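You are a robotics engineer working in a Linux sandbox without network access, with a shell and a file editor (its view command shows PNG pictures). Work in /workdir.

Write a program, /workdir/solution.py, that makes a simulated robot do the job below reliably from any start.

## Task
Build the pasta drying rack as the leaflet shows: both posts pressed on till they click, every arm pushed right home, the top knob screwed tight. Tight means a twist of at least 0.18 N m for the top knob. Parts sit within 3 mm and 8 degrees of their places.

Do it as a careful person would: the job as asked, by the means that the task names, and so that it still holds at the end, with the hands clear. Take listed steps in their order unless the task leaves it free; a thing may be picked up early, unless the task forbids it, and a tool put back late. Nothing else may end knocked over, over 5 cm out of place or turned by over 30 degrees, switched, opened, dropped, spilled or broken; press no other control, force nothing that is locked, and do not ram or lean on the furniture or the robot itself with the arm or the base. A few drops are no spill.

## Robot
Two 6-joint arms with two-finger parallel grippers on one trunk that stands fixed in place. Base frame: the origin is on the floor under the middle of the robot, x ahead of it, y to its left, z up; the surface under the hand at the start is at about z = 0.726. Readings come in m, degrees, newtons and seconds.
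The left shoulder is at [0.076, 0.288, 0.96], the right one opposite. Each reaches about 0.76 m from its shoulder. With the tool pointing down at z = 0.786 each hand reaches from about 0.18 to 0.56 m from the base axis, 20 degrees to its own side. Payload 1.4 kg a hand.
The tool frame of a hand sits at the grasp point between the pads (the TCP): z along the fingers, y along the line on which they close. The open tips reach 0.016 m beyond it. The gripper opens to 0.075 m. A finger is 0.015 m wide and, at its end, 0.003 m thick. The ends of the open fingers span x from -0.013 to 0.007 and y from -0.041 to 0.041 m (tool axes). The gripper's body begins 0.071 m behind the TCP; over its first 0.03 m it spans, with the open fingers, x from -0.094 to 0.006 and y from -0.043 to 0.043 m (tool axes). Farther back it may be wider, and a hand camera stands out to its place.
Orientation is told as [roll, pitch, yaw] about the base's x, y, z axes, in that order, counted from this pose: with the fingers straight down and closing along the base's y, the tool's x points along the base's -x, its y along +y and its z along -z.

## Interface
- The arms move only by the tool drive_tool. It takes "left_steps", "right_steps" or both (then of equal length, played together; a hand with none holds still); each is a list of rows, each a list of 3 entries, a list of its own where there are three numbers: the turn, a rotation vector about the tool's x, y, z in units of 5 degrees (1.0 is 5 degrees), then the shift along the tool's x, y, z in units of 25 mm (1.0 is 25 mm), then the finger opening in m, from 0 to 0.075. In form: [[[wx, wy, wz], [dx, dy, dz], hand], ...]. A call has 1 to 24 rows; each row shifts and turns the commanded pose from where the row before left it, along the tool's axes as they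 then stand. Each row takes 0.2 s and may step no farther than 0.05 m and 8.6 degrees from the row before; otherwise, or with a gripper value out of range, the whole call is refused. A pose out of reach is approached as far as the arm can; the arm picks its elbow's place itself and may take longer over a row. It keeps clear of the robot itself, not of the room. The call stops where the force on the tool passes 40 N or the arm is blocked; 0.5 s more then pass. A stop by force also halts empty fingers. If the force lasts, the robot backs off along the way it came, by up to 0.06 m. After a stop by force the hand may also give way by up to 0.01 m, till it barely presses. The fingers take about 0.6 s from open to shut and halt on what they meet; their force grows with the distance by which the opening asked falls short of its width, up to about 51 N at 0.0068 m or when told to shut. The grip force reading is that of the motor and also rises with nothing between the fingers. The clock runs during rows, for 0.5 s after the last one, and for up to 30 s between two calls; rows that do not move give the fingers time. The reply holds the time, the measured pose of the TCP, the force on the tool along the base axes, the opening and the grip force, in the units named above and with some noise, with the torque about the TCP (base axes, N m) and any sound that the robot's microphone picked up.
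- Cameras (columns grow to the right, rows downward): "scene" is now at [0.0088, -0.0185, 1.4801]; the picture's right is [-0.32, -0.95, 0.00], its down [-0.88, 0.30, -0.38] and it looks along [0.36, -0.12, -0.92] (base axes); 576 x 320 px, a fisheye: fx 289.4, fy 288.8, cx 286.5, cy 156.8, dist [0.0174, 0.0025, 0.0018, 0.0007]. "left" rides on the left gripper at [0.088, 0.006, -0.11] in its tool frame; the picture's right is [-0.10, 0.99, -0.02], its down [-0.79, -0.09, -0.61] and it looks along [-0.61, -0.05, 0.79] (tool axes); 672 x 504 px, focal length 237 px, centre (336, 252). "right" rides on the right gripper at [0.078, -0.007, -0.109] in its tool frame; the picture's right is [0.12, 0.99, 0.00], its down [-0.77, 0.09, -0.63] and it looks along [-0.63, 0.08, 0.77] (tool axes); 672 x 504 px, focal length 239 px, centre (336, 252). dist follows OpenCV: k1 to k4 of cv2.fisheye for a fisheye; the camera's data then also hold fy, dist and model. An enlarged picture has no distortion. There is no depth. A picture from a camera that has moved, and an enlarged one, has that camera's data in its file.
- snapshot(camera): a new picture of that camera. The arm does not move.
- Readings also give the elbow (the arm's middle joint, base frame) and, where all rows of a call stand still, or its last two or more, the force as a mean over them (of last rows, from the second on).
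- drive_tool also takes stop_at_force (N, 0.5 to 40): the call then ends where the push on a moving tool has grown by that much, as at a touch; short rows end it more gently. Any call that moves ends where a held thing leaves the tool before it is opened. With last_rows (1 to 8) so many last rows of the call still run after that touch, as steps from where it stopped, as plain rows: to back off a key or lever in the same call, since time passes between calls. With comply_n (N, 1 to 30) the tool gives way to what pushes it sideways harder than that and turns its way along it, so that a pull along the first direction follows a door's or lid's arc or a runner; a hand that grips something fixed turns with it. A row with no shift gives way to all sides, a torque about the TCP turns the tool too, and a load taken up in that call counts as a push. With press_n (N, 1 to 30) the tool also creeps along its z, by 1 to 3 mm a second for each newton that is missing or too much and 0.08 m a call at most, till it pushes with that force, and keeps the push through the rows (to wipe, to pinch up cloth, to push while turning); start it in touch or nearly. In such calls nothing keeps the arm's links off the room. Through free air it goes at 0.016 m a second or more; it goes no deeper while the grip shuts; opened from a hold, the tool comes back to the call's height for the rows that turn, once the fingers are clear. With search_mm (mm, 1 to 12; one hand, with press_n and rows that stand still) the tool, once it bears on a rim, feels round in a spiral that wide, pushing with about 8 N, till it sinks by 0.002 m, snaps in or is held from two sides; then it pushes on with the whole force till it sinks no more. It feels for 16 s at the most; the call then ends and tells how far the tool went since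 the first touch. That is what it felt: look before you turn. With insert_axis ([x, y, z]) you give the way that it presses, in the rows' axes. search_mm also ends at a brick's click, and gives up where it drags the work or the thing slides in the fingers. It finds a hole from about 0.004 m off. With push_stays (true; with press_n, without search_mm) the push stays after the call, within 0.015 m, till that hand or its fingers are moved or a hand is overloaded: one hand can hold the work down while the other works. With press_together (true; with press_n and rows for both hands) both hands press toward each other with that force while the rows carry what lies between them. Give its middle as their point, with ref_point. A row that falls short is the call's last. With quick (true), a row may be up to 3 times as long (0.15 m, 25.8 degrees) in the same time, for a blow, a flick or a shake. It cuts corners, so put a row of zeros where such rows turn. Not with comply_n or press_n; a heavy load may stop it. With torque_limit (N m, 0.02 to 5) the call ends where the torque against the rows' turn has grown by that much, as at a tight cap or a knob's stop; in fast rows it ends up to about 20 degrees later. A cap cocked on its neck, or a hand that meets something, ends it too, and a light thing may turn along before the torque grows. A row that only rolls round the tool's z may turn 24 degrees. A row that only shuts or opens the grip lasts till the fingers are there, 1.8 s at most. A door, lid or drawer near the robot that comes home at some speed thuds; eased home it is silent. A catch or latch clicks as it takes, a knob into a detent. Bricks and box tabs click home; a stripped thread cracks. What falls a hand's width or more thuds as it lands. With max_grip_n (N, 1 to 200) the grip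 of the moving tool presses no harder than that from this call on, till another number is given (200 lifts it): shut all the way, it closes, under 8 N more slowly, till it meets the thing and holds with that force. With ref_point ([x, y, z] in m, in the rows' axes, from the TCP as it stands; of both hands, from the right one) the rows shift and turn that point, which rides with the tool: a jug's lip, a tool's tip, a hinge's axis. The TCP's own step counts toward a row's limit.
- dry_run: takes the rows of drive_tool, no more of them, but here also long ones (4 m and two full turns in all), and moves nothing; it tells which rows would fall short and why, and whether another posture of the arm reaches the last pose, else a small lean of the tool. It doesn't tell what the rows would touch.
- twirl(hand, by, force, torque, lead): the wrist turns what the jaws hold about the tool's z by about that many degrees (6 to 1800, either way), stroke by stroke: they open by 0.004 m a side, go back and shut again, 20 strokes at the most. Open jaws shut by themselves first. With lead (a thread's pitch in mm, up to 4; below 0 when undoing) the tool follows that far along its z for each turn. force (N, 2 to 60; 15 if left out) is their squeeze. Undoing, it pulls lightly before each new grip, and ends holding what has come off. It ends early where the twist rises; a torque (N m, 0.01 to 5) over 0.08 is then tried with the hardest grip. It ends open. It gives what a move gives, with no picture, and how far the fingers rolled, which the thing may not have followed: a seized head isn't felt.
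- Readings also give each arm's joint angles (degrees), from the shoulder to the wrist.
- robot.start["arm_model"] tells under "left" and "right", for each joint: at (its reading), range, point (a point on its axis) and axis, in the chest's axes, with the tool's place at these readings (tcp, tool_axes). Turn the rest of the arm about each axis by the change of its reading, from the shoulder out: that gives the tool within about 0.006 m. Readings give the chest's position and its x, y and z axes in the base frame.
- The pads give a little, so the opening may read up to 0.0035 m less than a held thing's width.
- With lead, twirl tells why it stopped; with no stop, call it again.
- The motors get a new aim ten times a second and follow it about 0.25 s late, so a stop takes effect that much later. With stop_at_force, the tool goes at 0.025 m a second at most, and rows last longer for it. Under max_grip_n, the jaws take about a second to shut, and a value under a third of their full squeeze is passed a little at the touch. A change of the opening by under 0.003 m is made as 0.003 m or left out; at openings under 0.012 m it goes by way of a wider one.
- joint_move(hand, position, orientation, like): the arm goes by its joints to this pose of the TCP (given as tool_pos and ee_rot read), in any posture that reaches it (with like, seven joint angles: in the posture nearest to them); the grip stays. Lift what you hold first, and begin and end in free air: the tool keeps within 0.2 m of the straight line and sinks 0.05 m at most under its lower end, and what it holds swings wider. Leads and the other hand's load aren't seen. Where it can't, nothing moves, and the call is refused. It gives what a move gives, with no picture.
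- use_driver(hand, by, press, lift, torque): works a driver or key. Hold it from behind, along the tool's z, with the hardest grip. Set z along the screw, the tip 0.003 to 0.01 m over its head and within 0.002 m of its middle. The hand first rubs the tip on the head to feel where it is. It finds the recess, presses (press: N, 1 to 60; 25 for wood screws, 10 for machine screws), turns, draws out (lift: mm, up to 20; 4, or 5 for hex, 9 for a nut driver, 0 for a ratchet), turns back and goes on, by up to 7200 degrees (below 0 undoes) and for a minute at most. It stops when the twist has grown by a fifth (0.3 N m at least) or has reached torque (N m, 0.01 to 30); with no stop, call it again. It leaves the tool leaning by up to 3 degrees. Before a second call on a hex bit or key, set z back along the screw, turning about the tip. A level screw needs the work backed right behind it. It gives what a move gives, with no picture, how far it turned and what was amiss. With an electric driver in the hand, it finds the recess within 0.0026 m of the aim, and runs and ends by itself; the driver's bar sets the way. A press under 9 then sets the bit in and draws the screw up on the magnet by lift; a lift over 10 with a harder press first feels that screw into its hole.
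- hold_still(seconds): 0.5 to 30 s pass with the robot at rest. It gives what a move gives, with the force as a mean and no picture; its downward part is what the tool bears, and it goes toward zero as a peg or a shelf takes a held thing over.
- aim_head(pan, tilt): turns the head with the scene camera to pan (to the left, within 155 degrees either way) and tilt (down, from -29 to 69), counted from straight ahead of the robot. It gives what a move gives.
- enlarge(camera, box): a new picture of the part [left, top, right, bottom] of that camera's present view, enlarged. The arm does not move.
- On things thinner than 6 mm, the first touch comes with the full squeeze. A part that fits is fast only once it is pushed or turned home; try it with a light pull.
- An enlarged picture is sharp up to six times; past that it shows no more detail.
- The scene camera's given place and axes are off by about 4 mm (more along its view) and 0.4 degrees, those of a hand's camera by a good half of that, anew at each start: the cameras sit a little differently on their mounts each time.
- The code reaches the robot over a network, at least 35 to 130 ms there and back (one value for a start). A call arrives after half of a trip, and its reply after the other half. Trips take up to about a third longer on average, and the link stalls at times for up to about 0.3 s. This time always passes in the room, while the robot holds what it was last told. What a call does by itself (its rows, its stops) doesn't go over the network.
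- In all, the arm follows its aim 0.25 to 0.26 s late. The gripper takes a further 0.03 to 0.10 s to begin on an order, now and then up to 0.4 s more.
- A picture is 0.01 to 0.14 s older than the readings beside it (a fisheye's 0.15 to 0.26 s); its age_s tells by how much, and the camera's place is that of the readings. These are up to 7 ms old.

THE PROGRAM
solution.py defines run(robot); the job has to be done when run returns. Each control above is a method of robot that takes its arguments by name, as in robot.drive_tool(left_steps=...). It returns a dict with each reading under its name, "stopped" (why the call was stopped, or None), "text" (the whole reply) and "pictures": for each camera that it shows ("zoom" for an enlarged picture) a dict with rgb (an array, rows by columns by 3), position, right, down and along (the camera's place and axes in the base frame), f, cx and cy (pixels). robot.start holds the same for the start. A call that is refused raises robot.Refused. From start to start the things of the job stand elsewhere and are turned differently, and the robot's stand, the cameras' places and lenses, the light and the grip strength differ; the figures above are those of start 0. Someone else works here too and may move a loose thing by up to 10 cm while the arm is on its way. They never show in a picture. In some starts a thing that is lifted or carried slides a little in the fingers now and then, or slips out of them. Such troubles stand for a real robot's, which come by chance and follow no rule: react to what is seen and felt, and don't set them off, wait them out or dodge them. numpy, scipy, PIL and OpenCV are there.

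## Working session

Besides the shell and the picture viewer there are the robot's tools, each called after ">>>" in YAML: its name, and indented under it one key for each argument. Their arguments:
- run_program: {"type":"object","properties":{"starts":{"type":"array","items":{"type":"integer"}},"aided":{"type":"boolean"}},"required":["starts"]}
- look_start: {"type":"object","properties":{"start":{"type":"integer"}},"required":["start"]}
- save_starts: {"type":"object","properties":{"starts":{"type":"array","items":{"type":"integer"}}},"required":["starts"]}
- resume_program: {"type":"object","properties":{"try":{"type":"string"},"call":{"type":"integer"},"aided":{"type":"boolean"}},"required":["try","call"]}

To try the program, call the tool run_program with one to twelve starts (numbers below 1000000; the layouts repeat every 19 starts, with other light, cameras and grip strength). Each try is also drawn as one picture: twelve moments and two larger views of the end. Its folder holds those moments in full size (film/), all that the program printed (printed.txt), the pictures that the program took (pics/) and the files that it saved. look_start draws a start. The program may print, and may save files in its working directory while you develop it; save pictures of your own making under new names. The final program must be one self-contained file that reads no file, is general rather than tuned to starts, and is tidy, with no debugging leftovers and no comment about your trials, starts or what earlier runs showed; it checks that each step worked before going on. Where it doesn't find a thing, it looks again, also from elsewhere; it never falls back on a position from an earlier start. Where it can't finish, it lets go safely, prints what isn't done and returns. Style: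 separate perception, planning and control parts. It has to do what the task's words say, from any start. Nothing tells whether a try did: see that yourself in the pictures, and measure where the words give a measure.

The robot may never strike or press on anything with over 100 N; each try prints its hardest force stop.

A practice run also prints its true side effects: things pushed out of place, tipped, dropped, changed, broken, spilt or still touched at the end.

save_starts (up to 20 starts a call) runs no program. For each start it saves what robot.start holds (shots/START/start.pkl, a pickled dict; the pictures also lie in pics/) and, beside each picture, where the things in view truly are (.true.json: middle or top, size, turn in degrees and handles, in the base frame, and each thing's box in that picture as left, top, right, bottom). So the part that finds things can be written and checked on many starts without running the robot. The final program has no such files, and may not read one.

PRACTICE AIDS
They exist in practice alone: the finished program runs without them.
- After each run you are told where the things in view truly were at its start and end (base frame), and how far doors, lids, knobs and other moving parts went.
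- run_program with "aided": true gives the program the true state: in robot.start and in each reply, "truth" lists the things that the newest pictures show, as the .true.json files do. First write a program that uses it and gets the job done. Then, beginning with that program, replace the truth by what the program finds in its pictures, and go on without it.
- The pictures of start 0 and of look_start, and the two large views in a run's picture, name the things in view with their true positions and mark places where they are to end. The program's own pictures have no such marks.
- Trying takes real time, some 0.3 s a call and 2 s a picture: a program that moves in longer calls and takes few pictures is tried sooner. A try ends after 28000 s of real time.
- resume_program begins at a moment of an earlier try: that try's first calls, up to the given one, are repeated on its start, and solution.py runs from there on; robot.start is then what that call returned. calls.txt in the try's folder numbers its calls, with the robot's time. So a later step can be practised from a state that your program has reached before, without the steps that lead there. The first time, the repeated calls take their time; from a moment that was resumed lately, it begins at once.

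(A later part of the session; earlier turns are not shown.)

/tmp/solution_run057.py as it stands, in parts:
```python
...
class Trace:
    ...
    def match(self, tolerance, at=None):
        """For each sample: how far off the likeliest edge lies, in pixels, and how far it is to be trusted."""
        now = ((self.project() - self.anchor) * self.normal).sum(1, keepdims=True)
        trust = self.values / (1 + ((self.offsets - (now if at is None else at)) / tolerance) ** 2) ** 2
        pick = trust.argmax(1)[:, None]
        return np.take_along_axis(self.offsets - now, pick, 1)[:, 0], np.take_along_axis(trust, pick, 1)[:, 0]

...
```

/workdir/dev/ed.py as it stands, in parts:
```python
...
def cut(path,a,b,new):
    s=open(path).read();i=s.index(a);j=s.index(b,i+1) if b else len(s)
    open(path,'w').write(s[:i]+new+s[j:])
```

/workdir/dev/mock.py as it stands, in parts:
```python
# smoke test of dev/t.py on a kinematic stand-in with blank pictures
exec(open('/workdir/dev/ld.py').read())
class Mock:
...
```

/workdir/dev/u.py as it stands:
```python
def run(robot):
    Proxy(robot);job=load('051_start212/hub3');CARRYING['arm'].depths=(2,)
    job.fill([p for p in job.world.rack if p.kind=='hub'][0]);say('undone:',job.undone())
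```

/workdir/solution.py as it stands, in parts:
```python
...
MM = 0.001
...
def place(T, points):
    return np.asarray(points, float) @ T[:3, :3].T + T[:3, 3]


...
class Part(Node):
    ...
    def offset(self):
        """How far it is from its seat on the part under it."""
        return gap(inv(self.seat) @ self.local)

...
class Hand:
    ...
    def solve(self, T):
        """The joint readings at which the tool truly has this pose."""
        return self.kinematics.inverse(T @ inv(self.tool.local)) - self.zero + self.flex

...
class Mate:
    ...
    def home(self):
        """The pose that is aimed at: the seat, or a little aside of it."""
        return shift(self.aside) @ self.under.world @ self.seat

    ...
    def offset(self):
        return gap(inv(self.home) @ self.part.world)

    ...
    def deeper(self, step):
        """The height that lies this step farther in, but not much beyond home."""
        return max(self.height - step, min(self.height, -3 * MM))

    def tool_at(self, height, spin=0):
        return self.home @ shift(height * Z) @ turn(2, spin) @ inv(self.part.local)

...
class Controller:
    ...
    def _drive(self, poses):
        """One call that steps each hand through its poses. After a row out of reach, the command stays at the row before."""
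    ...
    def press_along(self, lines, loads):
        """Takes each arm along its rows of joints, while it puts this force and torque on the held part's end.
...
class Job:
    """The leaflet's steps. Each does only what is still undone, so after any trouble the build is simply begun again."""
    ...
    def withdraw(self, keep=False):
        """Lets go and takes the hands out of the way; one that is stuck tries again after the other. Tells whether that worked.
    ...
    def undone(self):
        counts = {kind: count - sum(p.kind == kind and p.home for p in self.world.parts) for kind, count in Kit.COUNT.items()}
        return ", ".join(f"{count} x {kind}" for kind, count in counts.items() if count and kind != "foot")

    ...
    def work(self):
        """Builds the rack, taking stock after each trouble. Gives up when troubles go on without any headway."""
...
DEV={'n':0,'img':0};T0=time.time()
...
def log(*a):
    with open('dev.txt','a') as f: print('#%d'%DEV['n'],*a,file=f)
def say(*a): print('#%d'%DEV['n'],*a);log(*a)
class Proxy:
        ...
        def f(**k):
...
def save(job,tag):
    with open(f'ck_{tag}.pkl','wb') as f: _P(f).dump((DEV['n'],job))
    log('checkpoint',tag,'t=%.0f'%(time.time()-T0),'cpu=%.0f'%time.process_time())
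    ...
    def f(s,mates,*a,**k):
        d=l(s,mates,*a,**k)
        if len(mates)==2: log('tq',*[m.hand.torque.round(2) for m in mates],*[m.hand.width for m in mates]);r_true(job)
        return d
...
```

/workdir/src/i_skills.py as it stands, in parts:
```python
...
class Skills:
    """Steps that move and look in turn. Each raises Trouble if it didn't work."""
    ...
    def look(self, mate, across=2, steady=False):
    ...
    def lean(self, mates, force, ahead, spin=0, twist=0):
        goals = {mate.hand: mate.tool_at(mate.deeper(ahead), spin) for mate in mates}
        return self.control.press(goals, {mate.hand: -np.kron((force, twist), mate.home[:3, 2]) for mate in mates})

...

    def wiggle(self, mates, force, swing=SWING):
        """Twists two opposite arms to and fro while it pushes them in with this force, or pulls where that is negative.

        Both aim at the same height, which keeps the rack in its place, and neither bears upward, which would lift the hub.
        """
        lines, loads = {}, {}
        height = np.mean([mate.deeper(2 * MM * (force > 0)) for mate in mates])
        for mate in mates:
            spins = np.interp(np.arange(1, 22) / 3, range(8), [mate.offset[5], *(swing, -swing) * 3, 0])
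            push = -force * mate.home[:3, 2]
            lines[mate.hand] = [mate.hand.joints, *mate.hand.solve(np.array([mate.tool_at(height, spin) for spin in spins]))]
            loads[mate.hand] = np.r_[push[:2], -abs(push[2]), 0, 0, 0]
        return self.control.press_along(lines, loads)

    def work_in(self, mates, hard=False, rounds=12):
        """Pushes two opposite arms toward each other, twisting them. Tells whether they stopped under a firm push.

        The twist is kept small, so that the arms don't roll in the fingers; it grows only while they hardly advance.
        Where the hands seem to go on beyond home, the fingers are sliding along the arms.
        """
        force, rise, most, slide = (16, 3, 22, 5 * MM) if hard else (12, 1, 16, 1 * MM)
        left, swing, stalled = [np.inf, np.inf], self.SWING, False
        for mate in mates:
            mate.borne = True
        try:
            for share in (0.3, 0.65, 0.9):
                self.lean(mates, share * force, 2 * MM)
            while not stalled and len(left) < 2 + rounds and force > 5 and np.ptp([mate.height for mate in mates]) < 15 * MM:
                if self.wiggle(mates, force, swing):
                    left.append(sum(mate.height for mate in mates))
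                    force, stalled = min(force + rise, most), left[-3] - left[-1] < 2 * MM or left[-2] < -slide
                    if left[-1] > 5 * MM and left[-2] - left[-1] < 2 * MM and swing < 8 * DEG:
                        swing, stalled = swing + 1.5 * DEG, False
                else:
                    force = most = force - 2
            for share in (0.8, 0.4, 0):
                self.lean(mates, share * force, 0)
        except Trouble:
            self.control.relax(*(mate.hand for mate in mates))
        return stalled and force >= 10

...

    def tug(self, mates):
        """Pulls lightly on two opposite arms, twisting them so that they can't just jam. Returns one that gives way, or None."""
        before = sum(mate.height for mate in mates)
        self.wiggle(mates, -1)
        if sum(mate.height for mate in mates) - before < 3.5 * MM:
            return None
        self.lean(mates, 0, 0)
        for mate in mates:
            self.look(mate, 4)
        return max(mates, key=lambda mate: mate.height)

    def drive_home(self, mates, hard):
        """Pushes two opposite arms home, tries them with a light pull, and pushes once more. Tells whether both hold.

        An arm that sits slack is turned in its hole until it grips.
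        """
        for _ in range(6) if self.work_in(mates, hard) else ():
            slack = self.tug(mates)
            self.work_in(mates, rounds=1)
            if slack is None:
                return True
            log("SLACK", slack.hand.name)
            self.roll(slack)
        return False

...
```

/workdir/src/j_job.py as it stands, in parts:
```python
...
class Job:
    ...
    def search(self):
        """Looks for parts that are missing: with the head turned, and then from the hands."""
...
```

```bash
cd /workdir
cat > /tmp/e3.py <<'EOF'
import sys;sys.path.insert(0,'/workdir/dev')
from ed import *
cut('src/i_skills.py','    def wiggle(self','    def work_in(',
'''    def wiggle(self, mates, force, swing=SWING):
        """Twists two opposite arms to and fro while it pushes them in with this force, or pulls where that is negative.

        Pushing hands aim at the same height, which keeps the rack in its place. None bears upward, which would lift the hub.
        """
        lines, loads, shared = {}, {}, np.mean([mate.deeper(2 * MM) for mate in mates])
        for mate in mates:
            spins = np.interp(np.arange(1, 22) / 3, range(8), [mate.offset[5], *(swing, -swing) * 3, 0])
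            height, push = shared if force > 0 else mate.height, -force * mate.home[:3, 2]
            lines[mate.hand] = [mate.hand.joints, *mate.hand.solve(np.array([mate.tool_at(height, spin) for spin in spins]))]
            loads[mate.hand] = np.r_[push[:2], -abs(push[2]), 0, 0, 0]
        return self.control.press_along(lines, loads)

''')
cut('src/i_skills.py','    def tug(self','    def drive_home(',
'''    def tug(self, mates):
        """Pulls lightly on two opposite arms, twisting them so that they can't just jam. Returns one that gives way, or None."""
        for force in (1, 2):
            before = sum(mate.height for mate in mates)
            self.wiggle(mates, -force)
            if sum(mate.height for mate in mates) - before > 3.5 * MM:
                self.lean(mates, 0, 0)
                for mate in mates:
                    self.look(mate, 4)
                return max(mates, key=lambda mate: mate.height)
        return None

''')
EOF
python /tmp/e3.py; cat > dev/t2.py <<'EOF'
def run(robot):
    job=DEV['job']=Job(Proxy(robot));_p=Job.prepare;_pair=Job.pair;_drive=Skills.drive_home;DEV['keep']=0
    Job.prepare=lambda s:(_p(s),save(s,'cal'))
    def safe(f):
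        try: f(job)
        except Exception as e: log('no truth',e)
    def drive(s,mates,hard):
        safe(r_true);save(job,'in%d'%DEV['n']);return _drive(s,mates,hard)
    Skills.drive_home=drive
    Job.pair=lambda s,*a:(_pair(s,*a),safe(r_true))
    job.work();job.withdraw();save(job,'end');safe(arms_truth);say('undone:',job.undone())
EOF
dev/mk dev/t2.py; df -h /workdir | tail -1; du -sh runs; timeout 500 python dev/mock.py dev/u.py 2>&1 | tail -3; dev/mk dev/t2.py; tail -3 solution.py
```

```text
/dev/vda        252G   43G   39G  53% /
41G	runs
#688 undone: 1 x hub, 6 x arm, 1 x short post, 1 x knob
    Skills.drive_home=drive
    Job.pair=lambda s,*a:(_pair(s,*a),safe(r_true))
    job.work();job.withdraw();save(job,'end');safe(arms_truth);say('undone:',job.undone())
```

```bash
cd /workdir && du -shc runs/054* | tail -1; du -shc runs/057* | tail -1; tail -2 solution.py; awk 'length>130' src/*.py | grep -v "log(" | head
```

```text
7.3G	total
1.9G	total
    Job.pair=lambda s,*a:(_pair(s,*a),safe(r_true))
    job.work();job.withdraw();save(job,'end');safe(arms_truth);say('undone:',job.undone())
```

>>> run_program:
  starts: [304,305,306,307,308,309,310,311,312,313,314,315]
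  aided: true

```text
start 304: the program ran to its end; ended at 2187 s after 1282 calls; force stops 0; side effects: none; picture: runs/077_start304/film.png
truly, at the start (base frame, m): rack foot middle [0.36, -0.001, 0.751], turned -114.0 degrees; six-sided hub middle [0.606, -0.023, 0.743], turned -156.0 degrees; drying arm middle [0.446, 0.141, 0.749], turned 167.0 degrees; drying arm middle [0.455, 0.178, 0.749], turned 167.0 degrees; drying arm middle [0.464, 0.216, 0.749], turned 167.0 degrees; drying arm middle [0.473, 0.254, 0.749], turned 167.0 degrees; drying arm middle [0.482, 0.292, 0.749], turned 167.0 degrees; drying arm middle [0.491, 0.329, 0.749], turned 167.0 degrees; six-sided hub middle [0.503, -0.329, 0.747], turned -67.0 degrees; drying arm middle [0.377, -0.147, 0.749], turned 167.0 degrees; drying arm middle [0.368, -0.185, 0.749], turned 167.0 degrees; drying arm middle [0.359, -0.222, 0.749], turned 167.0 degrees; drying arm middle [0.35, -0.26, 0.749], turned 167.0 degrees; drying arm middle [0.341, -0.298, 0.749], turned 167.0 degrees; drying arm middle [0.332, -0.336, 0.749], turned 167.0 degrees; long post middle [0.524, -0.03, 0.748], turned 167.0 degrees
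truly, at the end (base frame, m): rack foot middle [0.349, -0.002, 0.751], turned -61.0 degrees; six-sided hub middle [0.349, -0.002, 0.904], turned 4.0 degrees; drying arm middle [0.305, 0.066, 0.909], turned 122.0 degrees; drying arm middle [0.268, -0.007, 0.909], turned -177.0 degrees; drying arm middle [0.313, -0.074, 0.909], turned -116.0 degrees; drying arm middle [0.279, -0.043, 0.97], turned -150.0 degrees; drying arm middle [0.349, -0.083, 0.97], turned -90.0 degrees; drying arm middle [0.418, -0.042, 0.97], turned -30.0 degrees; six-sided hub middle [0.349, -0.002, 0.965], turned 150.0 degrees; drying arm middle [0.393, -0.069, 0.909], turned -57.0 degrees; drying arm middle [0.429, 0.002, 0.909], turned 2.0 degrees; drying arm middle [0.385, 0.07, 0.909], turned 63.0 degrees; drying arm middle [0.418, 0.038, 0.97], turned 30.0 degrees; drying arm middle [0.348, 0.078, 0.97], turned 90.0 degrees; drying arm middle [0.279, 0.038, 0.97], turned -30.0 degrees; long post middle [0.349, -0.002, 0.84], turned -59.0 degrees
#1282 undone:

start 305: the program ran to its end; ended at 2332 s after 1340 calls; force stops 0; side effects: none; picture: runs/077_start305/film.png
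truly, at the start (base frame, m): rack foot middle [0.348, -0.104, 0.759], turned 73.0 degrees; six-sided hub middle [0.53, -0.269, 0.751], turned -111.0 degrees; drying arm middle [0.398, -0.022, 0.757], turned 163.0 degrees; drying arm middle [0.409, 0.016, 0.757], turned 163.0 degrees; drying arm middle [0.421, 0.053, 0.757], turned 163.0 degrees; drying arm middle [0.432, 0.091, 0.757], turned -16.0 degrees; drying arm middle [0.443, 0.129, 0.757], turned 163.0 degrees; drying arm middle [0.454, 0.166, 0.757], turned 163.0 degrees; six-sided hub middle [0.42, -0.497, 0.755], turned -42.0 degrees; drying arm middle [0.313, -0.308, 0.757], turned 163.0 degrees; drying arm middle [0.302, -0.346, 0.757], turned 163.0 degrees; drying arm middle [0.296, -0.369, 0.757], turned 163.0 degrees; drying arm middle [0.28, -0.421, 0.757], turned 163.0 degrees; drying arm middle [0.268, -0.459, 0.757], turned -16.0 degrees; drying arm middle [0.257, -0.496, 0.757], turned 163.0 degrees; long post middle [0.468, -0.198, 0.756], turned -16.0 degrees
truly, at the end (base frame, m): rack foot middle [0.323, -0.128, 0.759], turned 149.0 degrees; six-sided hub middle [0.323, -0.128, 0.914], turned -91.0 degrees; drying arm middle [0.325, -0.047, 0.919], turned 89.0 degrees; drying arm middle [0.254, -0.086, 0.919], turned 148.0 degrees; drying arm middle [0.252, -0.168, 0.919], turned -151.0 degrees; drying arm middle [0.242, -0.124, 0.981], turned -3.0 degrees; drying arm middle [0.279, -0.196, 0.981], turned -123.0 degrees; drying arm middle [0.36, -0.201, 0.981], turned -63.0 degrees; six-sided hub middle [0.323, -0.128, 0.976], turned 177.0 degrees; drying arm middle [0.322, -0.209, 0.919], turned 89.0 degrees; drying arm middle [0.393, -0.171, 0.919], turned 148.0 degrees; drying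 arm middle [0.395, -0.089, 0.919], turned -151.0 degrees; drying arm middle [0.405, -0.133, 0.981], turned 176.0 degrees; drying arm middle [0.368, -0.06, 0.981], turned 56.0 degrees; drying arm middle [0.287, -0.055, 0.981], turned 117.0 degrees; long post middle [0.323, -0.128, 0.85], turned -94.0 degrees
#1340 undone:

start 306: the program ran to its end; ended at 2209 s after 1363 calls; force stops 0; side effects: none; picture: runs/077_start306/film.png
truly, at the start (base frame, m): rack foot middle [0.304, 0.129, 0.752], turned -24.0 degrees; six-sided hub middle [0.389, 0.441, 0.748], turned -113.0 degrees; drying arm middle [0.287, 0.302, 0.75], turned -161.0 degrees; drying arm middle [0.274, 0.339, 0.75], turned -161.0 degrees; drying arm middle [0.262, 0.377, 0.75], turned -161.0 degrees; drying arm middle [0.249, 0.414, 0.75], turned -161.0 degrees; drying arm middle [0.236, 0.451, 0.75], turned -161.0 degrees; drying arm middle [0.223, 0.488, 0.75], turned -161.0 degrees; six-sided hub middle [0.552, -0.066, 0.748], turned 59.0 degrees; drying arm middle [0.385, 0.02, 0.75], turned -161.0 degrees; drying arm middle [0.397, -0.017, 0.75], turned -161.0 degrees; drying arm middle [0.41, -0.055, 0.75], turned -161.0 degrees; drying arm middle [0.423, -0.092, 0.75], turned -161.0 degrees; drying arm middle [0.447, -0.125, 0.75], turned 19.0 degrees; drying arm middle [0.449, -0.166, 0.75], turned -161.0 degrees; long post middle [0.446, 0.199, 0.749], turned 19.0 degrees
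truly, at the end (base frame, m): rack foot middle [0.344, 0.146, 0.752], turned 144.0 degrees; six-sided hub middle [0.344, 0.146, 0.907], turned -34.0 degrees; drying arm middle [0.336, 0.065, 0.912], turned 84.0 degrees; drying arm middle [0.27, 0.112, 0.912], turned 24.0 degrees; drying arm middle [0.277, 0.192, 0.912], turned -35.0 degrees; drying arm middle [0.263, 0.154, 0.974], turned -6.0 degrees; drying arm middle [0.311, 0.221, 0.974], turned -67.0 degrees; drying arm middle [0.392, 0.212, 0.974], turned -127.0 degrees; six-sided hub middle [0.344, 0.146, 0.969], turned 55.0 degrees; drying arm middle [0.351, 0.227, 0.912], turned 84.0 degrees; drying arm middle [0.418, 0.18, 0.912], turned 24.0 degrees; drying arm middle [0.411, 0.1, 0.912], turned -35.0 degrees; drying arm middle [0.425, 0.137, 0.974], turned -6.0 degrees; drying arm middle [0.376, 0.071, 0.974], turned 113.0 degrees; drying arm middle [0.295, 0.081, 0.974], turned -127.0 degrees; long post middle [0.344, 0.146, 0.843], turned 86.0 degrees
Setback: a pose was out of reach.
Setback: the knob isn't where it was.
#1363 undone:

start 307: the program ran to its end; ended at 2239 s after 1288 calls; force stops 0; side effects: none; picture: runs/077_start307/film.png
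truly, at the start (base frame, m): rack foot middle [0.268, -0.024, 0.756], turned 29.0 degrees; six-sided hub middle [0.564, 0.165, 0.752], turned 67.0 degrees; drying arm middle [0.37, 0.075, 0.754], turned 166.0 degrees; drying arm middle [0.392, 0.112, 0.754], turned 166.0 degrees; drying arm middle [0.39, 0.155, 0.754], turned 166.0 degrees; drying arm middle [0.4, 0.195, 0.754], turned 166.0 degrees; drying arm middle [0.41, 0.235, 0.754], turned 165.0 degrees; drying arm middle [0.42, 0.276, 0.754], turned -14.0 degrees; six-sided hub middle [0.452, -0.411, 0.748], turned -8.0 degrees; drying arm middle [0.293, -0.231, 0.754], turned 166.0 degrees; drying arm middle [0.283, -0.272, 0.754], turned 166.0 degrees; drying arm middle [0.273, -0.312, 0.754], turned 166.0 degrees; drying arm middle [0.262, -0.352, 0.754], turned 166.0 degrees; drying arm middle [0.252, -0.392, 0.754], turned 166.0 degrees; drying arm middle [0.242, -0.432, 0.754], turned 166.0 degrees; long post middle [0.452, -0.108, 0.752], turned 166.0 degrees
truly, at the end (base frame, m): rack foot middle [0.325, -0.07, 0.756], turned -71.0 degrees; six-sided hub middle [0.325, -0.07, 0.919], turned -74.0 degrees; drying arm middle [0.348, -0.153, 0.924], turned -74.0 degrees; drying arm middle [0.265, -0.131, 0.924], turned -134.0 degrees; drying arm middle [0.242, -0.048, 0.924], turned 165.0 degrees; drying arm middle [0.242, -0.094, 0.99], turned -164.0 degrees; drying arm middle [0.263, -0.011, 0.99], turned 136.0 degrees; drying arm middle [0.346, 0.013, 0.99], turned -104.0 degrees; six-sided hub middle [0.325, -0.07, 0.985], turned -164.0 degrees; drying arm middle [0.301, 0.013, 0.924], turned -73.0 degrees; drying arm middle [0.385, -0.008, 0.924], turned -134.0 degrees; drying arm middle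 [0.409, -0.091, 0.924], turned 166.0 degrees; drying arm middle [0.408, -0.047, 0.99], turned -164.0 degrees; drying arm middle [0.387, -0.13, 0.99], turned 136.0 degrees; drying arm middle [0.304, -0.154, 0.99], turned 76.0 degrees; long post middle [0.325, -0.07, 0.851], turned 106.0 degrees
Setback: stopped in row 7 (left hand): the held thing left the tool; the commanded pose is now the measured one.
#1288 undone:

start 308: the program ran to its end; ended at 2128 s after 1366 calls; force stops 0; side effects: none; picture: runs/077_start308/film.png
truly, at the start (base frame, m): rack foot middle [0.251, -0.113, 0.756], turned 86.0 degrees; six-sided hub middle [0.502, 0.149, 0.752], turned 141.0 degrees; drying arm middle [0.329, 0.032, 0.754], turned 170.0 degrees; drying arm middle [0.347, 0.069, 0.754], turned 170.0 degrees; drying arm middle [0.339, 0.095, 0.754], turned 170.0 degrees; drying arm middle [0.35, 0.149, 0.754], turned 170.0 degrees; drying arm middle [0.358, 0.187, 0.754], turned 170.0 degrees; drying arm middle [0.365, 0.226, 0.754], turned 170.0 degrees; six-sided hub middle [0.404, -0.468, 0.752], turned -119.0 degrees; drying arm middle [0.274, -0.264, 0.754], turned 170.0 degrees; drying arm middle [0.267, -0.303, 0.754], turned 170.0 degrees; drying arm middle [0.26, -0.342, 0.754], turned -11.0 degrees; drying arm middle [0.253, -0.381, 0.754], turned 170.0 degrees; drying arm middle [0.245, -0.42, 0.754], turned 170.0 degrees; drying arm middle [0.238, -0.458, 0.754], turned 170.0 degrees; long post middle [0.418, -0.137, 0.753], turned 169.0 degrees
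truly, at the end (base frame, m): rack foot middle [0.314, -0.103, 0.756], turned 113.0 degrees; six-sided hub middle [0.315, -0.103, 0.912], turned 174.0 degrees; drying arm middle [0.281, -0.029, 0.917], turned 114.0 degrees; drying arm middle [0.363, -0.037, 0.917], turned 54.0 degrees; drying arm middle [0.396, -0.111, 0.917], turned -5.0 degrees; drying arm middle [0.39, -0.07, 0.979], turned 24.0 degrees; drying arm middle [0.381, -0.151, 0.979], turned -36.0 degrees; drying arm middle [0.306, -0.185, 0.979], turned -97.0 degrees; six-sided hub middle [0.315, -0.103, 0.974], turned -37.0 degrees; drying arm middle [0.348, -0.178, 0.917], turned 114.0 degrees; drying arm middle [0.266, -0.17, 0.917], turned 54.0 degrees; drying arm middle [0.233, -0.096, 0.917], turned 175.0 degrees; drying arm middle [0.239, -0.135, 0.979], turned 23.0 degrees; drying arm middle [0.249, -0.054, 0.979], turned -37.0 degrees; drying arm middle [0.325, -0.022, 0.979], turned -97.0 degrees; long post middle [0.314, -0.103, 0.847], turned 112.0 degrees
Setback: the knob isn't where it was.
#1366 undone:

start 309: the program ran to its end; ended at 2110 s after 1231 calls; force stops 0; side effects: none; picture: runs/077_start309/film.png
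truly, at the start (base frame, m): rack foot middle [0.35, 0.126, 0.741], turned -168.0 degrees; six-sided hub middle [0.471, 0.466, 0.737], turned 71.0 degrees; drying arm middle [0.361, 0.275, 0.739], turned -166.0 degrees; drying arm middle [0.351, 0.314, 0.739], turned -166.0 degrees; drying arm middle [0.342, 0.352, 0.739], turned -166.0 degrees; drying arm middle [0.332, 0.39, 0.739], turned -166.0 degrees; drying arm middle [0.323, 0.428, 0.739], turned -166.0 degrees; drying arm middle [0.313, 0.467, 0.739], turned -166.0 degrees; six-sided hub middle [0.687, 0.073, 0.728], turned -170.0 degrees; drying arm middle [0.434, -0.016, 0.739], turned -166.0 degrees; drying arm middle [0.443, -0.054, 0.739], turned -166.0 degrees; drying arm middle [0.453, -0.093, 0.739], turned -166.0 degrees; drying arm middle [0.462, -0.131, 0.739], turned -166.0 degrees; drying arm middle [0.472, -0.169, 0.739], turned -166.0 degrees; drying arm middle [0.481, -0.208, 0.739], turned -166.0 degrees; long post middle [0.511, 0.158, 0.738], turned -166.0 degrees
truly, at the end (base frame, m): rack foot middle [0.367, 0.109, 0.741], turned 139.0 degrees; six-sided hub middle [0.367, 0.109, 0.959], turned 109.0 degrees; drying arm middle [0.354, 0.028, 0.902], turned -99.0 degrees; drying arm middle [0.291, 0.08, 0.902], turned -159.0 degrees; drying arm middle [0.304, 0.161, 0.902], turned 140.0 degrees; drying arm middle [0.287, 0.125, 0.964], turned 168.0 degrees; drying arm middle [0.34, 0.186, 0.964], turned 109.0 degrees; drying arm middle [0.421, 0.171, 0.964], turned 49.0 degrees; six-sided hub middle [0.367, 0.109, 0.897], turned -99.0 degrees; drying arm middle [0.38, 0.19, 0.902], turned 81.0 degrees; drying arm middle [0.444, 0.138, 0.902], turned 21.0 degrees; drying arm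 middle [0.43, 0.056, 0.902], turned -40.0 degrees; drying arm middle [0.447, 0.092, 0.964], turned -12.0 degrees; drying arm middle [0.393, 0.031, 0.964], turned -72.0 degrees; drying arm middle [0.313, 0.048, 0.964], turned -132.0 degrees; long post middle [0.367, 0.109, 0.832], turned 81.0 degrees
Setback: the left hand can't get there.
#1231 undone:

start 310: the program ran to its end; ended at 2087 s after 1277 calls; force stops 0; side effects: none; picture: runs/077_start310/film.png
truly, at the start (base frame, m): rack foot middle [0.294, -0.028, 0.743], turned -176.0 degrees; six-sided hub middle [0.471, 0.249, 0.735], turned -112.0 degrees; drying arm middle [0.275, 0.093, 0.741], turned -177.0 degrees; drying arm middle [0.272, 0.134, 0.741], turned -177.0 degrees; drying arm middle [0.27, 0.176, 0.741], turned -177.0 degrees; drying arm middle [0.267, 0.218, 0.741], turned -177.0 degrees; drying arm middle [0.265, 0.259, 0.741], turned -177.0 degrees; drying arm middle [0.262, 0.301, 0.741], turned -177.0 degrees; six-sided hub middle [0.5, -0.308, 0.736], turned -12.0 degrees; drying arm middle [0.293, -0.225, 0.741], turned -177.0 degrees; drying arm middle [0.296, -0.266, 0.741], turned -177.0 degrees; drying arm middle [0.298, -0.308, 0.741], turned -177.0 degrees; drying arm middle [0.301, -0.35, 0.741], turned -177.0 degrees; drying arm middle [0.303, -0.391, 0.741], turned -177.0 degrees; drying arm middle [0.306, -0.433, 0.741], turned 3.0 degrees; long post middle [0.407, -0.059, 0.74], turned -176.0 degrees
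truly, at the end (base frame, m): rack foot middle [0.29, -0.066, 0.743], turned -34.0 degrees; six-sided hub middle [0.29, -0.066, 0.974], turned -61.0 degrees; drying arm middle [0.214, -0.107, 0.913], turned 28.0 degrees; drying arm middle [0.287, -0.153, 0.913], turned 88.0 degrees; drying arm middle [0.216, -0.021, 0.913], turned -32.0 degrees; drying arm middle [0.204, -0.064, 0.979], turned -1.0 degrees; drying arm middle [0.248, 0.01, 0.979], turned -61.0 degrees; drying arm middle [0.335, 0.008, 0.979], turned -121.0 degrees; six-sided hub middle [0.29, -0.066, 0.908], turned -152.0 degrees; drying arm middle [0.293, 0.02, 0.913], turned -92.0 degrees; drying arm middle [0.366, -0.025, 0.913], turned -152.0 degrees; drying arm middle [0.364, -0.112, 0.913], turned 148.0 degrees; drying arm middle [0.377, -0.068, 0.979], turned 179.0 degrees; drying arm middle [0.332, -0.142, 0.979], turned 119.0 degrees; drying arm middle [0.246, -0.14, 0.979], turned 59.0 degrees; long post middle [0.29, -0.066, 0.84], turned -91.0 degrees
#1277 undone:

start 311: the program ran to its end; ended at 2520 s after 1488 calls; force stops 0; side effects: none; picture: runs/077_start311/film.png
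truly, at the start (base frame, m): rack foot middle [0.291, -0.078, 0.747], turned 176.0 degrees; six-sided hub middle [0.49, 0.233, 0.743], turned 96.0 degrees; drying arm middle [0.308, 0.109, 0.745], turned -1.0 degrees; drying arm middle [0.309, 0.151, 0.745], turned 179.0 degrees; drying arm middle [0.309, 0.192, 0.745], turned 179.0 degrees; drying arm middle [0.31, 0.233, 0.745], turned 179.0 degrees; drying arm middle [0.31, 0.275, 0.745], turned 179.0 degrees; drying arm middle [0.311, 0.316, 0.745], turned 179.0 degrees; six-sided hub middle [0.464, -0.331, 0.743], turned 114.0 degrees; drying arm middle [0.304, -0.207, 0.745], turned -1.0 degrees; drying arm middle [0.304, -0.248, 0.745], turned 179.0 degrees; drying arm middle [0.303, -0.289, 0.745], turned 179.0 degrees; drying arm middle [0.303, -0.331, 0.745], turned 179.0 degrees; drying arm middle [0.302, -0.372, 0.745], turned 179.0 degrees; drying arm middle [0.302, -0.414, 0.745], turned 179.0 degrees; long post middle [0.429, -0.05, 0.744], turned -180.0 degrees
truly, at the end (base frame, m): rack foot middle [0.307, -0.037, 0.747], turned -33.0 degrees; six-sided hub middle [0.307, -0.037, 0.911], turned 152.0 degrees; drying arm middle [0.231, 0.004, 0.916], turned 152.0 degrees; drying arm middle [0.304, 0.049, 0.916], turned -88.0 degrees; drying arm middle [0.38, 0.008, 0.916], turned -149.0 degrees; drying arm middle [0.356, 0.033, 0.981], turned 55.0 degrees; drying arm middle [0.393, -0.044, 0.981], turned 175.0 degrees; drying arm middle [0.343, -0.115, 0.982], turned 115.0 degrees; six-sided hub middle [0.307, -0.037, 0.976], turned 115.0 degrees; drying arm middle [0.383, -0.078, 0.916], turned -28.0 degrees; drying arm middle [0.309, -0.123, 0.916], turned 92.0 degrees; drying arm middle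 [0.234, -0.083, 0.916], turned 32.0 degrees; drying arm middle [0.258, -0.108, 0.981], turned 55.0 degrees; drying arm middle [0.221, -0.03, 0.981], turned -5.0 degrees; drying arm middle [0.27, 0.04, 0.981], turned -65.0 degrees; long post middle [0.307, -0.037, 0.843], turned 148.0 degrees
Setback: no free route for the left hand.
Setback: no free route for the right hand.
#1488 undone:

start 312: the program ran to its end; ended at 2012 s after 1248 calls; force stops 0; side effects: none; picture: runs/077_start312/film.png
truly, at the start (base frame, m): rack foot middle [0.337, 0.07, 0.743], turned -85.0 degrees; six-sided hub middle [0.497, 0.373, 0.73], turned -113.0 degrees; drying arm middle [0.312, 0.225, 0.741], turned -172.0 degrees; drying arm middle [0.306, 0.264, 0.741], turned -172.0 degrees; drying arm middle [0.301, 0.303, 0.741], turned -172.0 degrees; drying arm middle [0.296, 0.341, 0.741], turned 8.0 degrees; drying arm middle [0.29, 0.38, 0.741], turned -172.0 degrees; drying arm middle [0.285, 0.419, 0.741], turned -172.0 degrees; six-sided hub middle [0.558, -0.131, 0.735], turned -15.0 degrees; drying arm middle [0.353, -0.07, 0.741], turned -172.0 degrees; drying arm middle [0.358, -0.109, 0.741], turned -172.0 degrees; drying arm middle [0.364, -0.147, 0.741], turned -172.0 degrees; drying arm middle [0.369, -0.186, 0.741], turned -172.0 degrees; drying arm middle [0.379, -0.224, 0.741], turned -172.0 degrees; drying arm middle [0.38, -0.264, 0.741], turned -172.0 degrees; long post middle [0.447, 0.094, 0.74], turned -171.0 degrees
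truly, at the end (base frame, m): rack foot middle [0.337, 0.065, 0.743], turned 69.0 degrees; six-sided hub middle [0.337, 0.065, 0.959], turned 160.0 degrees; drying arm middle [0.31, -0.011, 0.902], turned 71.0 degrees; drying arm middle [0.257, 0.05, 0.902], turned 11.0 degrees; drying arm middle [0.285, 0.127, 0.902], turned -50.0 degrees; drying arm middle [0.261, 0.093, 0.964], turned 159.0 degrees; drying arm middle [0.324, 0.145, 0.964], turned -81.0 degrees; drying arm middle [0.4, 0.117, 0.964], turned -141.0 degrees; six-sided hub middle [0.337, 0.065, 0.897], turned -169.0 degrees; drying arm middle [0.365, 0.141, 0.903], turned 70.0 degrees; drying arm middle [0.417, 0.08, 0.902], turned 10.0 degrees; drying arm middle [0.389, 0.002, 0.902], turned -51.0 degrees; drying arm middle [0.413, 0.035, 0.964], turned -22.0 degrees; drying arm middle [0.35, -0.015, 0.964], turned -81.0 degrees; drying arm middle [0.274, 0.015, 0.964], turned -142.0 degrees; long post middle [0.337, 0.065, 0.833], turned 71.0 degrees
#1248 undone:

start 313: the program ran to its end; ended at 2358 s after 1391 calls; force stops 0; side effects: none; picture: runs/077_start313/film.png
truly, at the start (base frame, m): rack foot middle [0.38, 0.124, 0.753], turned -2.0 degrees; six-sided hub middle [0.477, 0.519, 0.749], turned -78.0 degrees; drying arm middle [0.411, 0.288, 0.75], turned -164.0 degrees; drying arm middle [0.4, 0.328, 0.75], turned -164.0 degrees; drying arm middle [0.388, 0.367, 0.75], turned -164.0 degrees; drying arm middle [0.377, 0.407, 0.75], turned -164.0 degrees; drying arm middle [0.365, 0.446, 0.75], turned -164.0 degrees; drying arm middle [0.354, 0.485, 0.75], turned -164.0 degrees; six-sided hub middle [0.686, -0.209, 0.749], turned -15.0 degrees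; drying arm middle [0.498, -0.012, 0.75], turned -164.0 degrees; drying arm middle [0.509, -0.051, 0.75], turned -164.0 degrees; drying arm middle [0.521, -0.091, 0.75], turned -164.0 degrees; drying arm middle [0.532, -0.13, 0.75], turned -164.0 degrees; drying arm middle [0.544, -0.17, 0.75], turned -164.0 degrees; drying arm middle [0.555, -0.209, 0.75], turned -164.0 degrees; long post middle [0.572, 0.172, 0.749], turned 50.0 degrees
truly, at the end (base frame, m): rack foot middle [0.406, 0.098, 0.753], turned 114.0 degrees; six-sided hub middle [0.406, 0.098, 0.979], turned -99.0 degrees; drying arm middle [0.461, 0.163, 0.92], turned 50.0 degrees; drying arm middle [0.378, 0.179, 0.92], turned 108.0 degrees; drying arm middle [0.322, 0.114, 0.92], turned 169.0 degrees; drying arm middle [0.34, 0.153, 0.984], turned 140.0 degrees; drying arm middle [0.42, 0.182, 0.984], turned 80.0 degrees; drying arm middle [0.485, 0.13, 0.985], turned 22.0 degrees; six-sided hub middle [0.406, 0.098, 0.915], turned -10.0 degrees; drying arm middle [0.351, 0.033, 0.92], turned -130.0 degrees; drying arm middle [0.434, 0.018, 0.92], turned -71.0 degrees; drying arm middle [0.49, 0.082, 0.92], turned -11.0 degrees; drying arm middle [0.472, 0.044, 0.984], turned -40.0 degrees; drying arm middle [0.392, 0.014, 0.984], turned -100.0 degrees; drying arm middle [0.327, 0.067, 0.984], turned -159.0 degrees; long post middle [0.406, 0.098, 0.847], turned -8.0 degrees
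Setback: the left hand can't get there.
Setback: the left hand can't get there.
#1391 undone:

start 314: the program ran to its end; ended at 2336 s after 1308 calls; force stops 0; side effects: none; picture: runs/077_start314/film.png
truly, at the start (base frame, m): rack foot middle [0.296, -0.091, 0.751], turned -139.0 degrees; six-sided hub middle [0.456, 0.365, 0.738], turned -89.0 degrees; drying arm middle [0.386, 0.102, 0.749], turned 178.0 degrees; drying arm middle [0.388, 0.142, 0.749], turned 178.0 degrees; drying arm middle [0.389, 0.181, 0.749], turned 178.0 degrees; drying arm middle [0.39, 0.221, 0.749], turned 178.0 degrees; drying arm middle [0.392, 0.261, 0.749], turned 178.0 degrees; drying arm middle [0.393, 0.301, 0.749], turned 178.0 degrees; six-sided hub middle [0.585, -0.322, 0.738], turned -157.0 degrees; drying arm middle [0.375, -0.201, 0.749], turned 178.0 degrees; drying arm middle [0.374, -0.241, 0.749], turned 178.0 degrees; drying arm middle [0.373, -0.281, 0.749], turned 178.0 degrees; drying arm middle [0.371, -0.32, 0.749], turned 178.0 degrees; drying arm middle [0.37, -0.36, 0.749], turned 178.0 degrees; drying arm middle [0.366, -0.384, 0.749], turned 178.0 degrees; long post middle [0.499, -0.054, 0.748], turned 180.0 degrees
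truly, at the end (base frame, m): rack foot middle [0.339, -0.04, 0.751], turned -128.0 degrees; six-sided hub middle [0.339, -0.04, 0.971], turned 139.0 degrees; drying arm middle [0.257, -0.031, 0.913], turned 174.0 degrees; drying arm middle [0.29, -0.107, 0.913], turned -126.0 degrees; drying arm middle [0.372, -0.116, 0.913], turned -66.0 degrees; drying arm middle [0.324, -0.121, 0.976], turned -101.0 degrees; drying arm middle [0.402, -0.093, 0.976], turned -40.0 degrees; drying arm middle [0.417, -0.012, 0.976], turned 19.0 degrees; six-sided hub middle [0.339, -0.04, 0.908], turned -126.0 degrees; drying arm middle [0.421, -0.049, 0.913], turned -6.0 degrees; drying arm middle [0.388, 0.026, 0.913], turned 53.0 degrees; drying arm middle [0.306, 0.036, 0.913], turned 114.0 degrees; drying arm middle [0.354, 0.041, 0.976], turned 79.0 degrees; drying arm middle [0.276, 0.014, 0.976], turned 139.0 degrees; drying arm middle [0.261, -0.067, 0.976], turned -161.0 degrees; long post middle [0.339, -0.04, 0.843], turned 172.0 degrees
#1308 undone:

start 315: the program ran to its end; ended at 2135 s after 1278 calls; force stops 0; side effects: none; picture: runs/077_start315/film.png
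truly, at the start (base frame, m): rack foot middle [0.336, -0.074, 0.757], turned 144.0 degrees; six-sided hub middle [0.578, -0.024, 0.75], turned 126.0 degrees; drying arm middle [0.396, 0.072, 0.755], turned 171.0 degrees; drying arm middle [0.402, 0.112, 0.755], turned 171.0 degrees; drying arm middle [0.409, 0.152, 0.755], turned 171.0 degrees; drying arm middle [0.415, 0.192, 0.755], turned 171.0 degrees; drying arm middle [0.421, 0.233, 0.755], turned 171.0 degrees; drying arm middle [0.427, 0.273, 0.755], turned 171.0 degrees; six-sided hub middle [0.495, -0.377, 0.753], turned 27.0 degrees; drying arm middle [0.35, -0.235, 0.755], turned -9.0 degrees; drying arm middle [0.344, -0.275, 0.755], turned 171.0 degrees; drying arm middle [0.338, -0.315, 0.755], turned 171.0 degrees; drying arm middle [0.332, -0.356, 0.755], turned 171.0 degrees; drying arm middle [0.326, -0.396, 0.755], turned 171.0 degrees; drying arm middle [0.32, -0.436, 0.755], turned 171.0 degrees; long post middle [0.493, -0.1, 0.754], turned -9.0 degrees
truly, at the end (base frame, m): rack foot middle [0.342, -0.064, 0.757], turned -69.0 degrees; six-sided hub middle [0.343, -0.064, 0.918], turned -66.0 degrees; drying arm middle [0.292, -0.132, 0.923], turned -127.0 degrees; drying arm middle [0.378, -0.141, 0.923], turned -65.0 degrees; drying arm middle [0.427, -0.072, 0.923], turned -5.0 degrees; drying arm middle [0.41, -0.114, 0.987], turned -36.0 degrees; drying arm middle [0.42, -0.03, 0.987], turned 24.0 degrees; drying arm middle [0.351, 0.02, 0.987], turned 84.0 degrees; six-sided hub middle [0.342, -0.064, 0.982], turned -97.0 degrees; drying arm middle [0.393, 0.003, 0.923], turned -127.0 degrees; drying arm middle [0.308, 0.013, 0.923], turned 114.0 degrees; drying arm middle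 [0.259, -0.055, 0.923], turned 174.0 degrees; drying arm middle [0.275, -0.014, 0.987], turned 143.0 degrees; drying arm middle [0.265, -0.097, 0.987], turned 23.0 degrees; drying arm middle [0.333, -0.148, 0.987], turned 84.0 degrees; long post middle [0.342, -0.064, 0.851], turned 55.0 degrees
Setback: the short post isn't where it was.
#1278 undone:
```

```bash
cd /workdir && cp -r src /tmp/src_run077 && cat > dev/wk2.py <<'EOF'
import sys,glob,re
import numpy as np
for d in sorted(glob.glob('runs/'+sys.argv[1]+'*')):
    L=open(d+'/dev.txt').read().split('\n')
    T=' '.join(l for l in L if 'TRUTH' in l)
    g=lambda k:[float(x) for x in re.findall(r' %s(-?[\d.]+)'%k,T)]
    print(d[-3:],'r %.1f..%.1f'%(min(g('r')),max(g('r'))),'|y|max %.1f'%np.abs(g('y')).max(),'t',*sorted(int(t) for t in g('t')),'slack',sum('SLACK' in l for l in L),'pairs',sum(' pair ' in l for l in L))
EOF
python dev/wk2.py 077
cat > dev/wk3.py <<'EOF'
import sys,glob,re
import numpy as np
A=[]
for d in sorted(glob.glob('runs/'+sys.argv[1]+'*')):
    seq=[];last=0;odd=False
    for l in open(d+'/dev.txt'):
        m=re.match(r'#(\d+) (lean|wig) (\S+) (.*)',l)
        if m:
            v=[np.array(x.split(),float) for x in re.findall(r'\[([^\]]*)\]',m[4])]
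            if len(v)==4:
                s=v[0][2]+v[1][2];f=float(m[3])
                if m[2]=='wig':
                    sw=m[4].split()[0]
                    seq.append(('T%.1f'%(s-last) if f<0 else '%.0f'%s+('' if sw=='3.5' else '@'+sw))+('' if 'True' in m[4] else 'X'))
                    if f<0: A.append((f,s-last));odd|=s-last>2.8
                    odd|=sw!='3.5' or 'False' in m[4]
                last=s
        elif 'deepened' in l: seq.append('D')
        elif 'SLACK' in l: seq.append('SLACK'+l.split()[-1][0]);odd=True
        elif 'Trouble' in l and seq: seq.append('TROUBLE');odd=True
        elif re.match(r'#\d+ R ',l):
            t=re.search(r'roll \[(.*?)\]',l)[1].replace(' ','');seq.append('('+t+')');odd|=max(map(int,t.split(',')))>12 and '=>' in ' '.join(seq)
            if '=>' in ' '.join(seq):
                if odd or len(sys.argv)>2: print(d[-3:],l.split()[0],' '.join(seq))
                seq=[];odd=False
        elif re.match(r'#\d+ pair',l):
            v=[np.array(x.split(),float) for x in re.findall(r'\[([^\]]*)\]',l)]
            seq.append('=> %s %.1f %.1f'%(l.split()[2][0],v[0][2],v[1][2]));odd|='False' in l or max(v[0][2],v[1][2])>2.1
A=np.array(A)
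for f in (-1,-2): print(f,np.percentile(A[A[:,0]==f,1],[0,10,50,90,97,100]).round(1))
EOF
python dev/wk3.py 077
```

```text
304 r 79.8..81.2 |y|max 1.6 t 4 4 4 4 4 4 4 4 4 4 4 4 slack 0 pairs 6
305 r 80.8..82.1 |y|max 1.1 t 4 4 4 4 4 4 4 4 4 4 4 4 slack 0 pairs 6
306 r 81.3..81.9 |y|max 2.9 t 4 4 4 4 4 4 4 4 4 4 4 4 slack 0 pairs 6
307 r 85.6..86.6 |y|max 1.3 t 4 4 4 4 4 4 4 4 4 4 4 4 slack 0 pairs 6
308 r 81.4..83.0 |y|max 1.6 t 4 4 4 4 4 4 4 4 4 4 4 5 slack 0 pairs 6
309 r 81.3..82.3 |y|max 1.5 t 4 4 4 4 4 4 4 4 4 4 4 4 slack 0 pairs 6
310 r 86.0..87.1 |y|max 1.1 t 4 4 4 4 4 4 4 4 4 4 4 5 slack 0 pairs 7
311 r 85.4..86.4 |y|max 1.0 t 4 4 4 4 4 4 4 4 4 4 4 5 slack 0 pairs 8
312 r 80.4..81.7 |y|max 2.2 t 4 4 4 4 4 4 4 4 4 4 4 7 slack 0 pairs 7
313 r 84.8..85.9 |y|max 1.6 t 4 4 4 4 4 4 4 4 4 4 4 5 slack 0 pairs 6
314 r 82.2..83.0 |y|max 1.3 t 4 4 4 4 4 4 4 4 4 4 4 4 slack 0 pairs 6
315 r 83.6..85.1 |y|max 1.3 t 4 4 4 4 4 4 4 4 4 4 4 4 slack 0 pairs 6
310 #796 (4,11) 13 13X 13X 13X 13X => F 5.2 6.0 (4,4)
311 #330 10 D D (4,4) 8 6 3@5.0 2@5.0 2@5.0 T0.4 T1.7 2 => T 0.1 0.2 (4,4)
311 #458 8 D (3,4) 2 2X 2X 2X 2X => F 1.7 0.6 (4,4)
311 #1132 12 D (4,4) 13X 13X 13X 13X => F 5.1 6.9 (4,4)
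312 #335 13 D D (4,3) 9 5 1 => F 1.4 1.0 (4,5)
-1 [-0.1  0.4  1.2  2.1  2.3  2.4]
-2 [0.1 0.5 1.  1.8 2.3 2.4]
```

```bash
cd /workdir && for d in runs/077*; do grep TRUTH $d/dev.txt | sed -E 's/.*\] [0-9]+ @/@/; s/@[-0-9]+ r[0-9.]+ y([-0-9.]+) z[-0-9]+ a([-0-9]+) t[0-9]+ e[0-9]+/\1(\2)/g; s/ \| / /g' | paste -s -d'|' | sed "s/^/${d: -3} /"; done; grep -E " wig " runs/077_start306/dev.txt | sed 's/  */ /g;s/\[ /[/g' | grep "wig 1[34]" | cut -c1-150
```

```text
304 -1.5(-2) -0.7(-1) -0.8(0) -1.0(-1) -1.6(-2) -0.8(-1)|0.5(0) -0.0(0) -0.1(0) 0.1(0) 1.0(0) 0.4(0)
305 -0.6(0) -0.5(-1) 0.6(0) 0.4(0) -0.8(-1) -0.8(0)|0.2(0) 0.1(0) -0.2(0) -0.7(-1) -0.7(-1) -1.1(0)
306 -2.3(-2) -1.9(-2) -0.7(-1) -1.3(-2) -1.9(-2) -0.7(-1)|-0.9(-1) -1.8(-2) -1.5(-2) -1.9(-1) -2.7(-2) -2.9(-2)
307 -0.8(0) -0.8(0) -1.3(-1) 0.2(1) -0.1(0) -0.1(0)|0.2(0) 0.6(0) -0.3(0) -0.8(0) -0.1(0) -0.1(0)
308 1.0(0) -0.0(0) 0.5(1) -0.4(0) -0.3(0) 1.6(1)|1.1(1) 1.4(1) 1.1(0) -0.2(0) 0.6(0) -0.1(0)
309 -0.4(-1) 0.5(0) -0.1(0) -1.4(-1) -0.8(-1) -0.7(-1)|-0.2(0) -0.2(0) -0.8(-1) -0.2(0) -0.5(0) -1.5(-1)
310 -0.5(0) -0.1(0) -0.5(0) -0.5(0) -0.1(0) 0.4(0)|0.5(0) 0.0(0) 1.1(0) 0.0(0) 0.5(0) 0.2(0)
311 -0.5(0) -0.0(0) -0.5(-1) -0.5(0) -1.0(0) 0.3(0)|0.0(0) 0.5(0) -0.3(0) 0.6(0) 0.5(0) 1.0(0)
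312 -0.3(-1) -1.1(-1) -0.7(-1) -2.2(-2) -1.1(-1) -2.2(-2)|-0.8(0) -0.5(0) -1.4(-1) -1.7(-1) -0.5(-1) -2.1(-2)
313 -1.2(-1) -0.7(-1) 1.6(1) -0.4(-1) -0.7(-1) 0.6(0)|-0.4(0) -1.4(-2) -1.2(-1) -0.4(0) -1.1(-1) -1.2(-1)
314 0.7(0) 1.3(1) 1.1(0) 0.7(0) 0.6(0) 0.1(0)|-0.4(0) -0.3(0) -0.8(0) -0.4(0) -0.8(-1) -0.8(0)
315 -1.3(-1) 0.7(1) 0.8(1) -1.1(-1) 0.7(0) -0.2(0)|1.0(1) 0.8(1) 1.3(1) 0.4(0) 0.3(0) 1.3(1)
#247 wig 13 3.5 True sum 7.4 [0.9 -0.1 4.3 0.1 0. -0.1] [-0.6 2. 3.1 -0.3 0.2 0.4] [-8.27 7.44 -1.79] [12.75 -8.41 2.97]
#248 wig 14 3.5 True sum 3.2 [0.6 -1. 2.8 0.1 -0.2 -0.3] [-0.9 2.3 0.3 -0.1 0.2 0.1] [-8.65 8.68 -1.68] [13.26 -8.32 2.89]
#365 wig 13 3.5 True sum 5.2 [0.3 0. 3.1 0.2 -0.1 -0.8] [-0.2 0.9 2.1 -0.2 0.3 0.1] [-7.38 8.86 -1.02] [12.25 -7.35 3.64]
#367 wig 14 3.5 True sum 0.7 [0.6 -0.2 0.8 0.2 0.1 -0.4] [-1.4 0.6 -0. -0.3 -0. 0.5] [-8.01 8.66 -0.36] [12.66 -8.39 3.84]
#480 wig 13 3.5 True sum 4.5 [2. 0.7 3.6 0.4 -0.4 -0.6] [-0. 0.7 0.9 -0.6 0.4 0.4] [-7.71 9.29 -1.08] [12.6 -7.36 2.87]
#482 wig 14 3.5 True sum 1.6 [1.8 0.6 1.5 0.4 -0.4 -0.3] [0.1 0.5 0.1 -0.3 -0.3 0. ] [-8.28 9.56 -0.45] [12.93 -8.83 4.21]
#670 wig 13 3.5 True sum 10.6 [0.5 0.9 4.7 0.5 0.2 -0.3] [-0.2 3.7 5.9 -0.1 -0. 1. ] [-8.36 7.54 -2.01] [13.96 -7.33 4.54]
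#671 wig 14 3.5 True sum 6.4 [0.4 -0.1 3.4 0.4 0.3 -0.5] [-0.2 3.9 3. -0.2 0.3 1. ] [-8.18 7.51 -3.18] [14.26 -7.69 5.3 ]
#779 wig 13 3.5 True sum 8.1 [0.2 1.2 3.6 0.7 0.1 -0.7] [0.2 1.7 4.5 -0.3 0.1 0.7] [-7.73 9.43 -1.53] [12.68 -8.43 5.14]
#781 wig 14 3.5 True sum 3.4 [0.2 0.7 1.9 0.6 0.2 -0.4] [0.2 1.3 1.5 -0.5 0.3 0.5] [-7.87 9.23 -2.18] [13.04 -8.65 4.97]
#920 wig 13 3.5 True sum 6.1 [-0.5 1.6 3.5 0.8 0.1 -0.5] [-0.5 0.9 2.6 -0.4 0.4 0.3] [-7.55 9.13 -1.42] [12.19 -7.36 4.4 ]
#922 wig 14 3.5 True sum 1.0 [-0.4 1.4 0.8 1. 0.1 -0.4] [-0.8 0.6 0.2 -0.3 0.1 0.4] [-8.04 9.35 -2.12] [12.65 -8.83 4.4 ]
```

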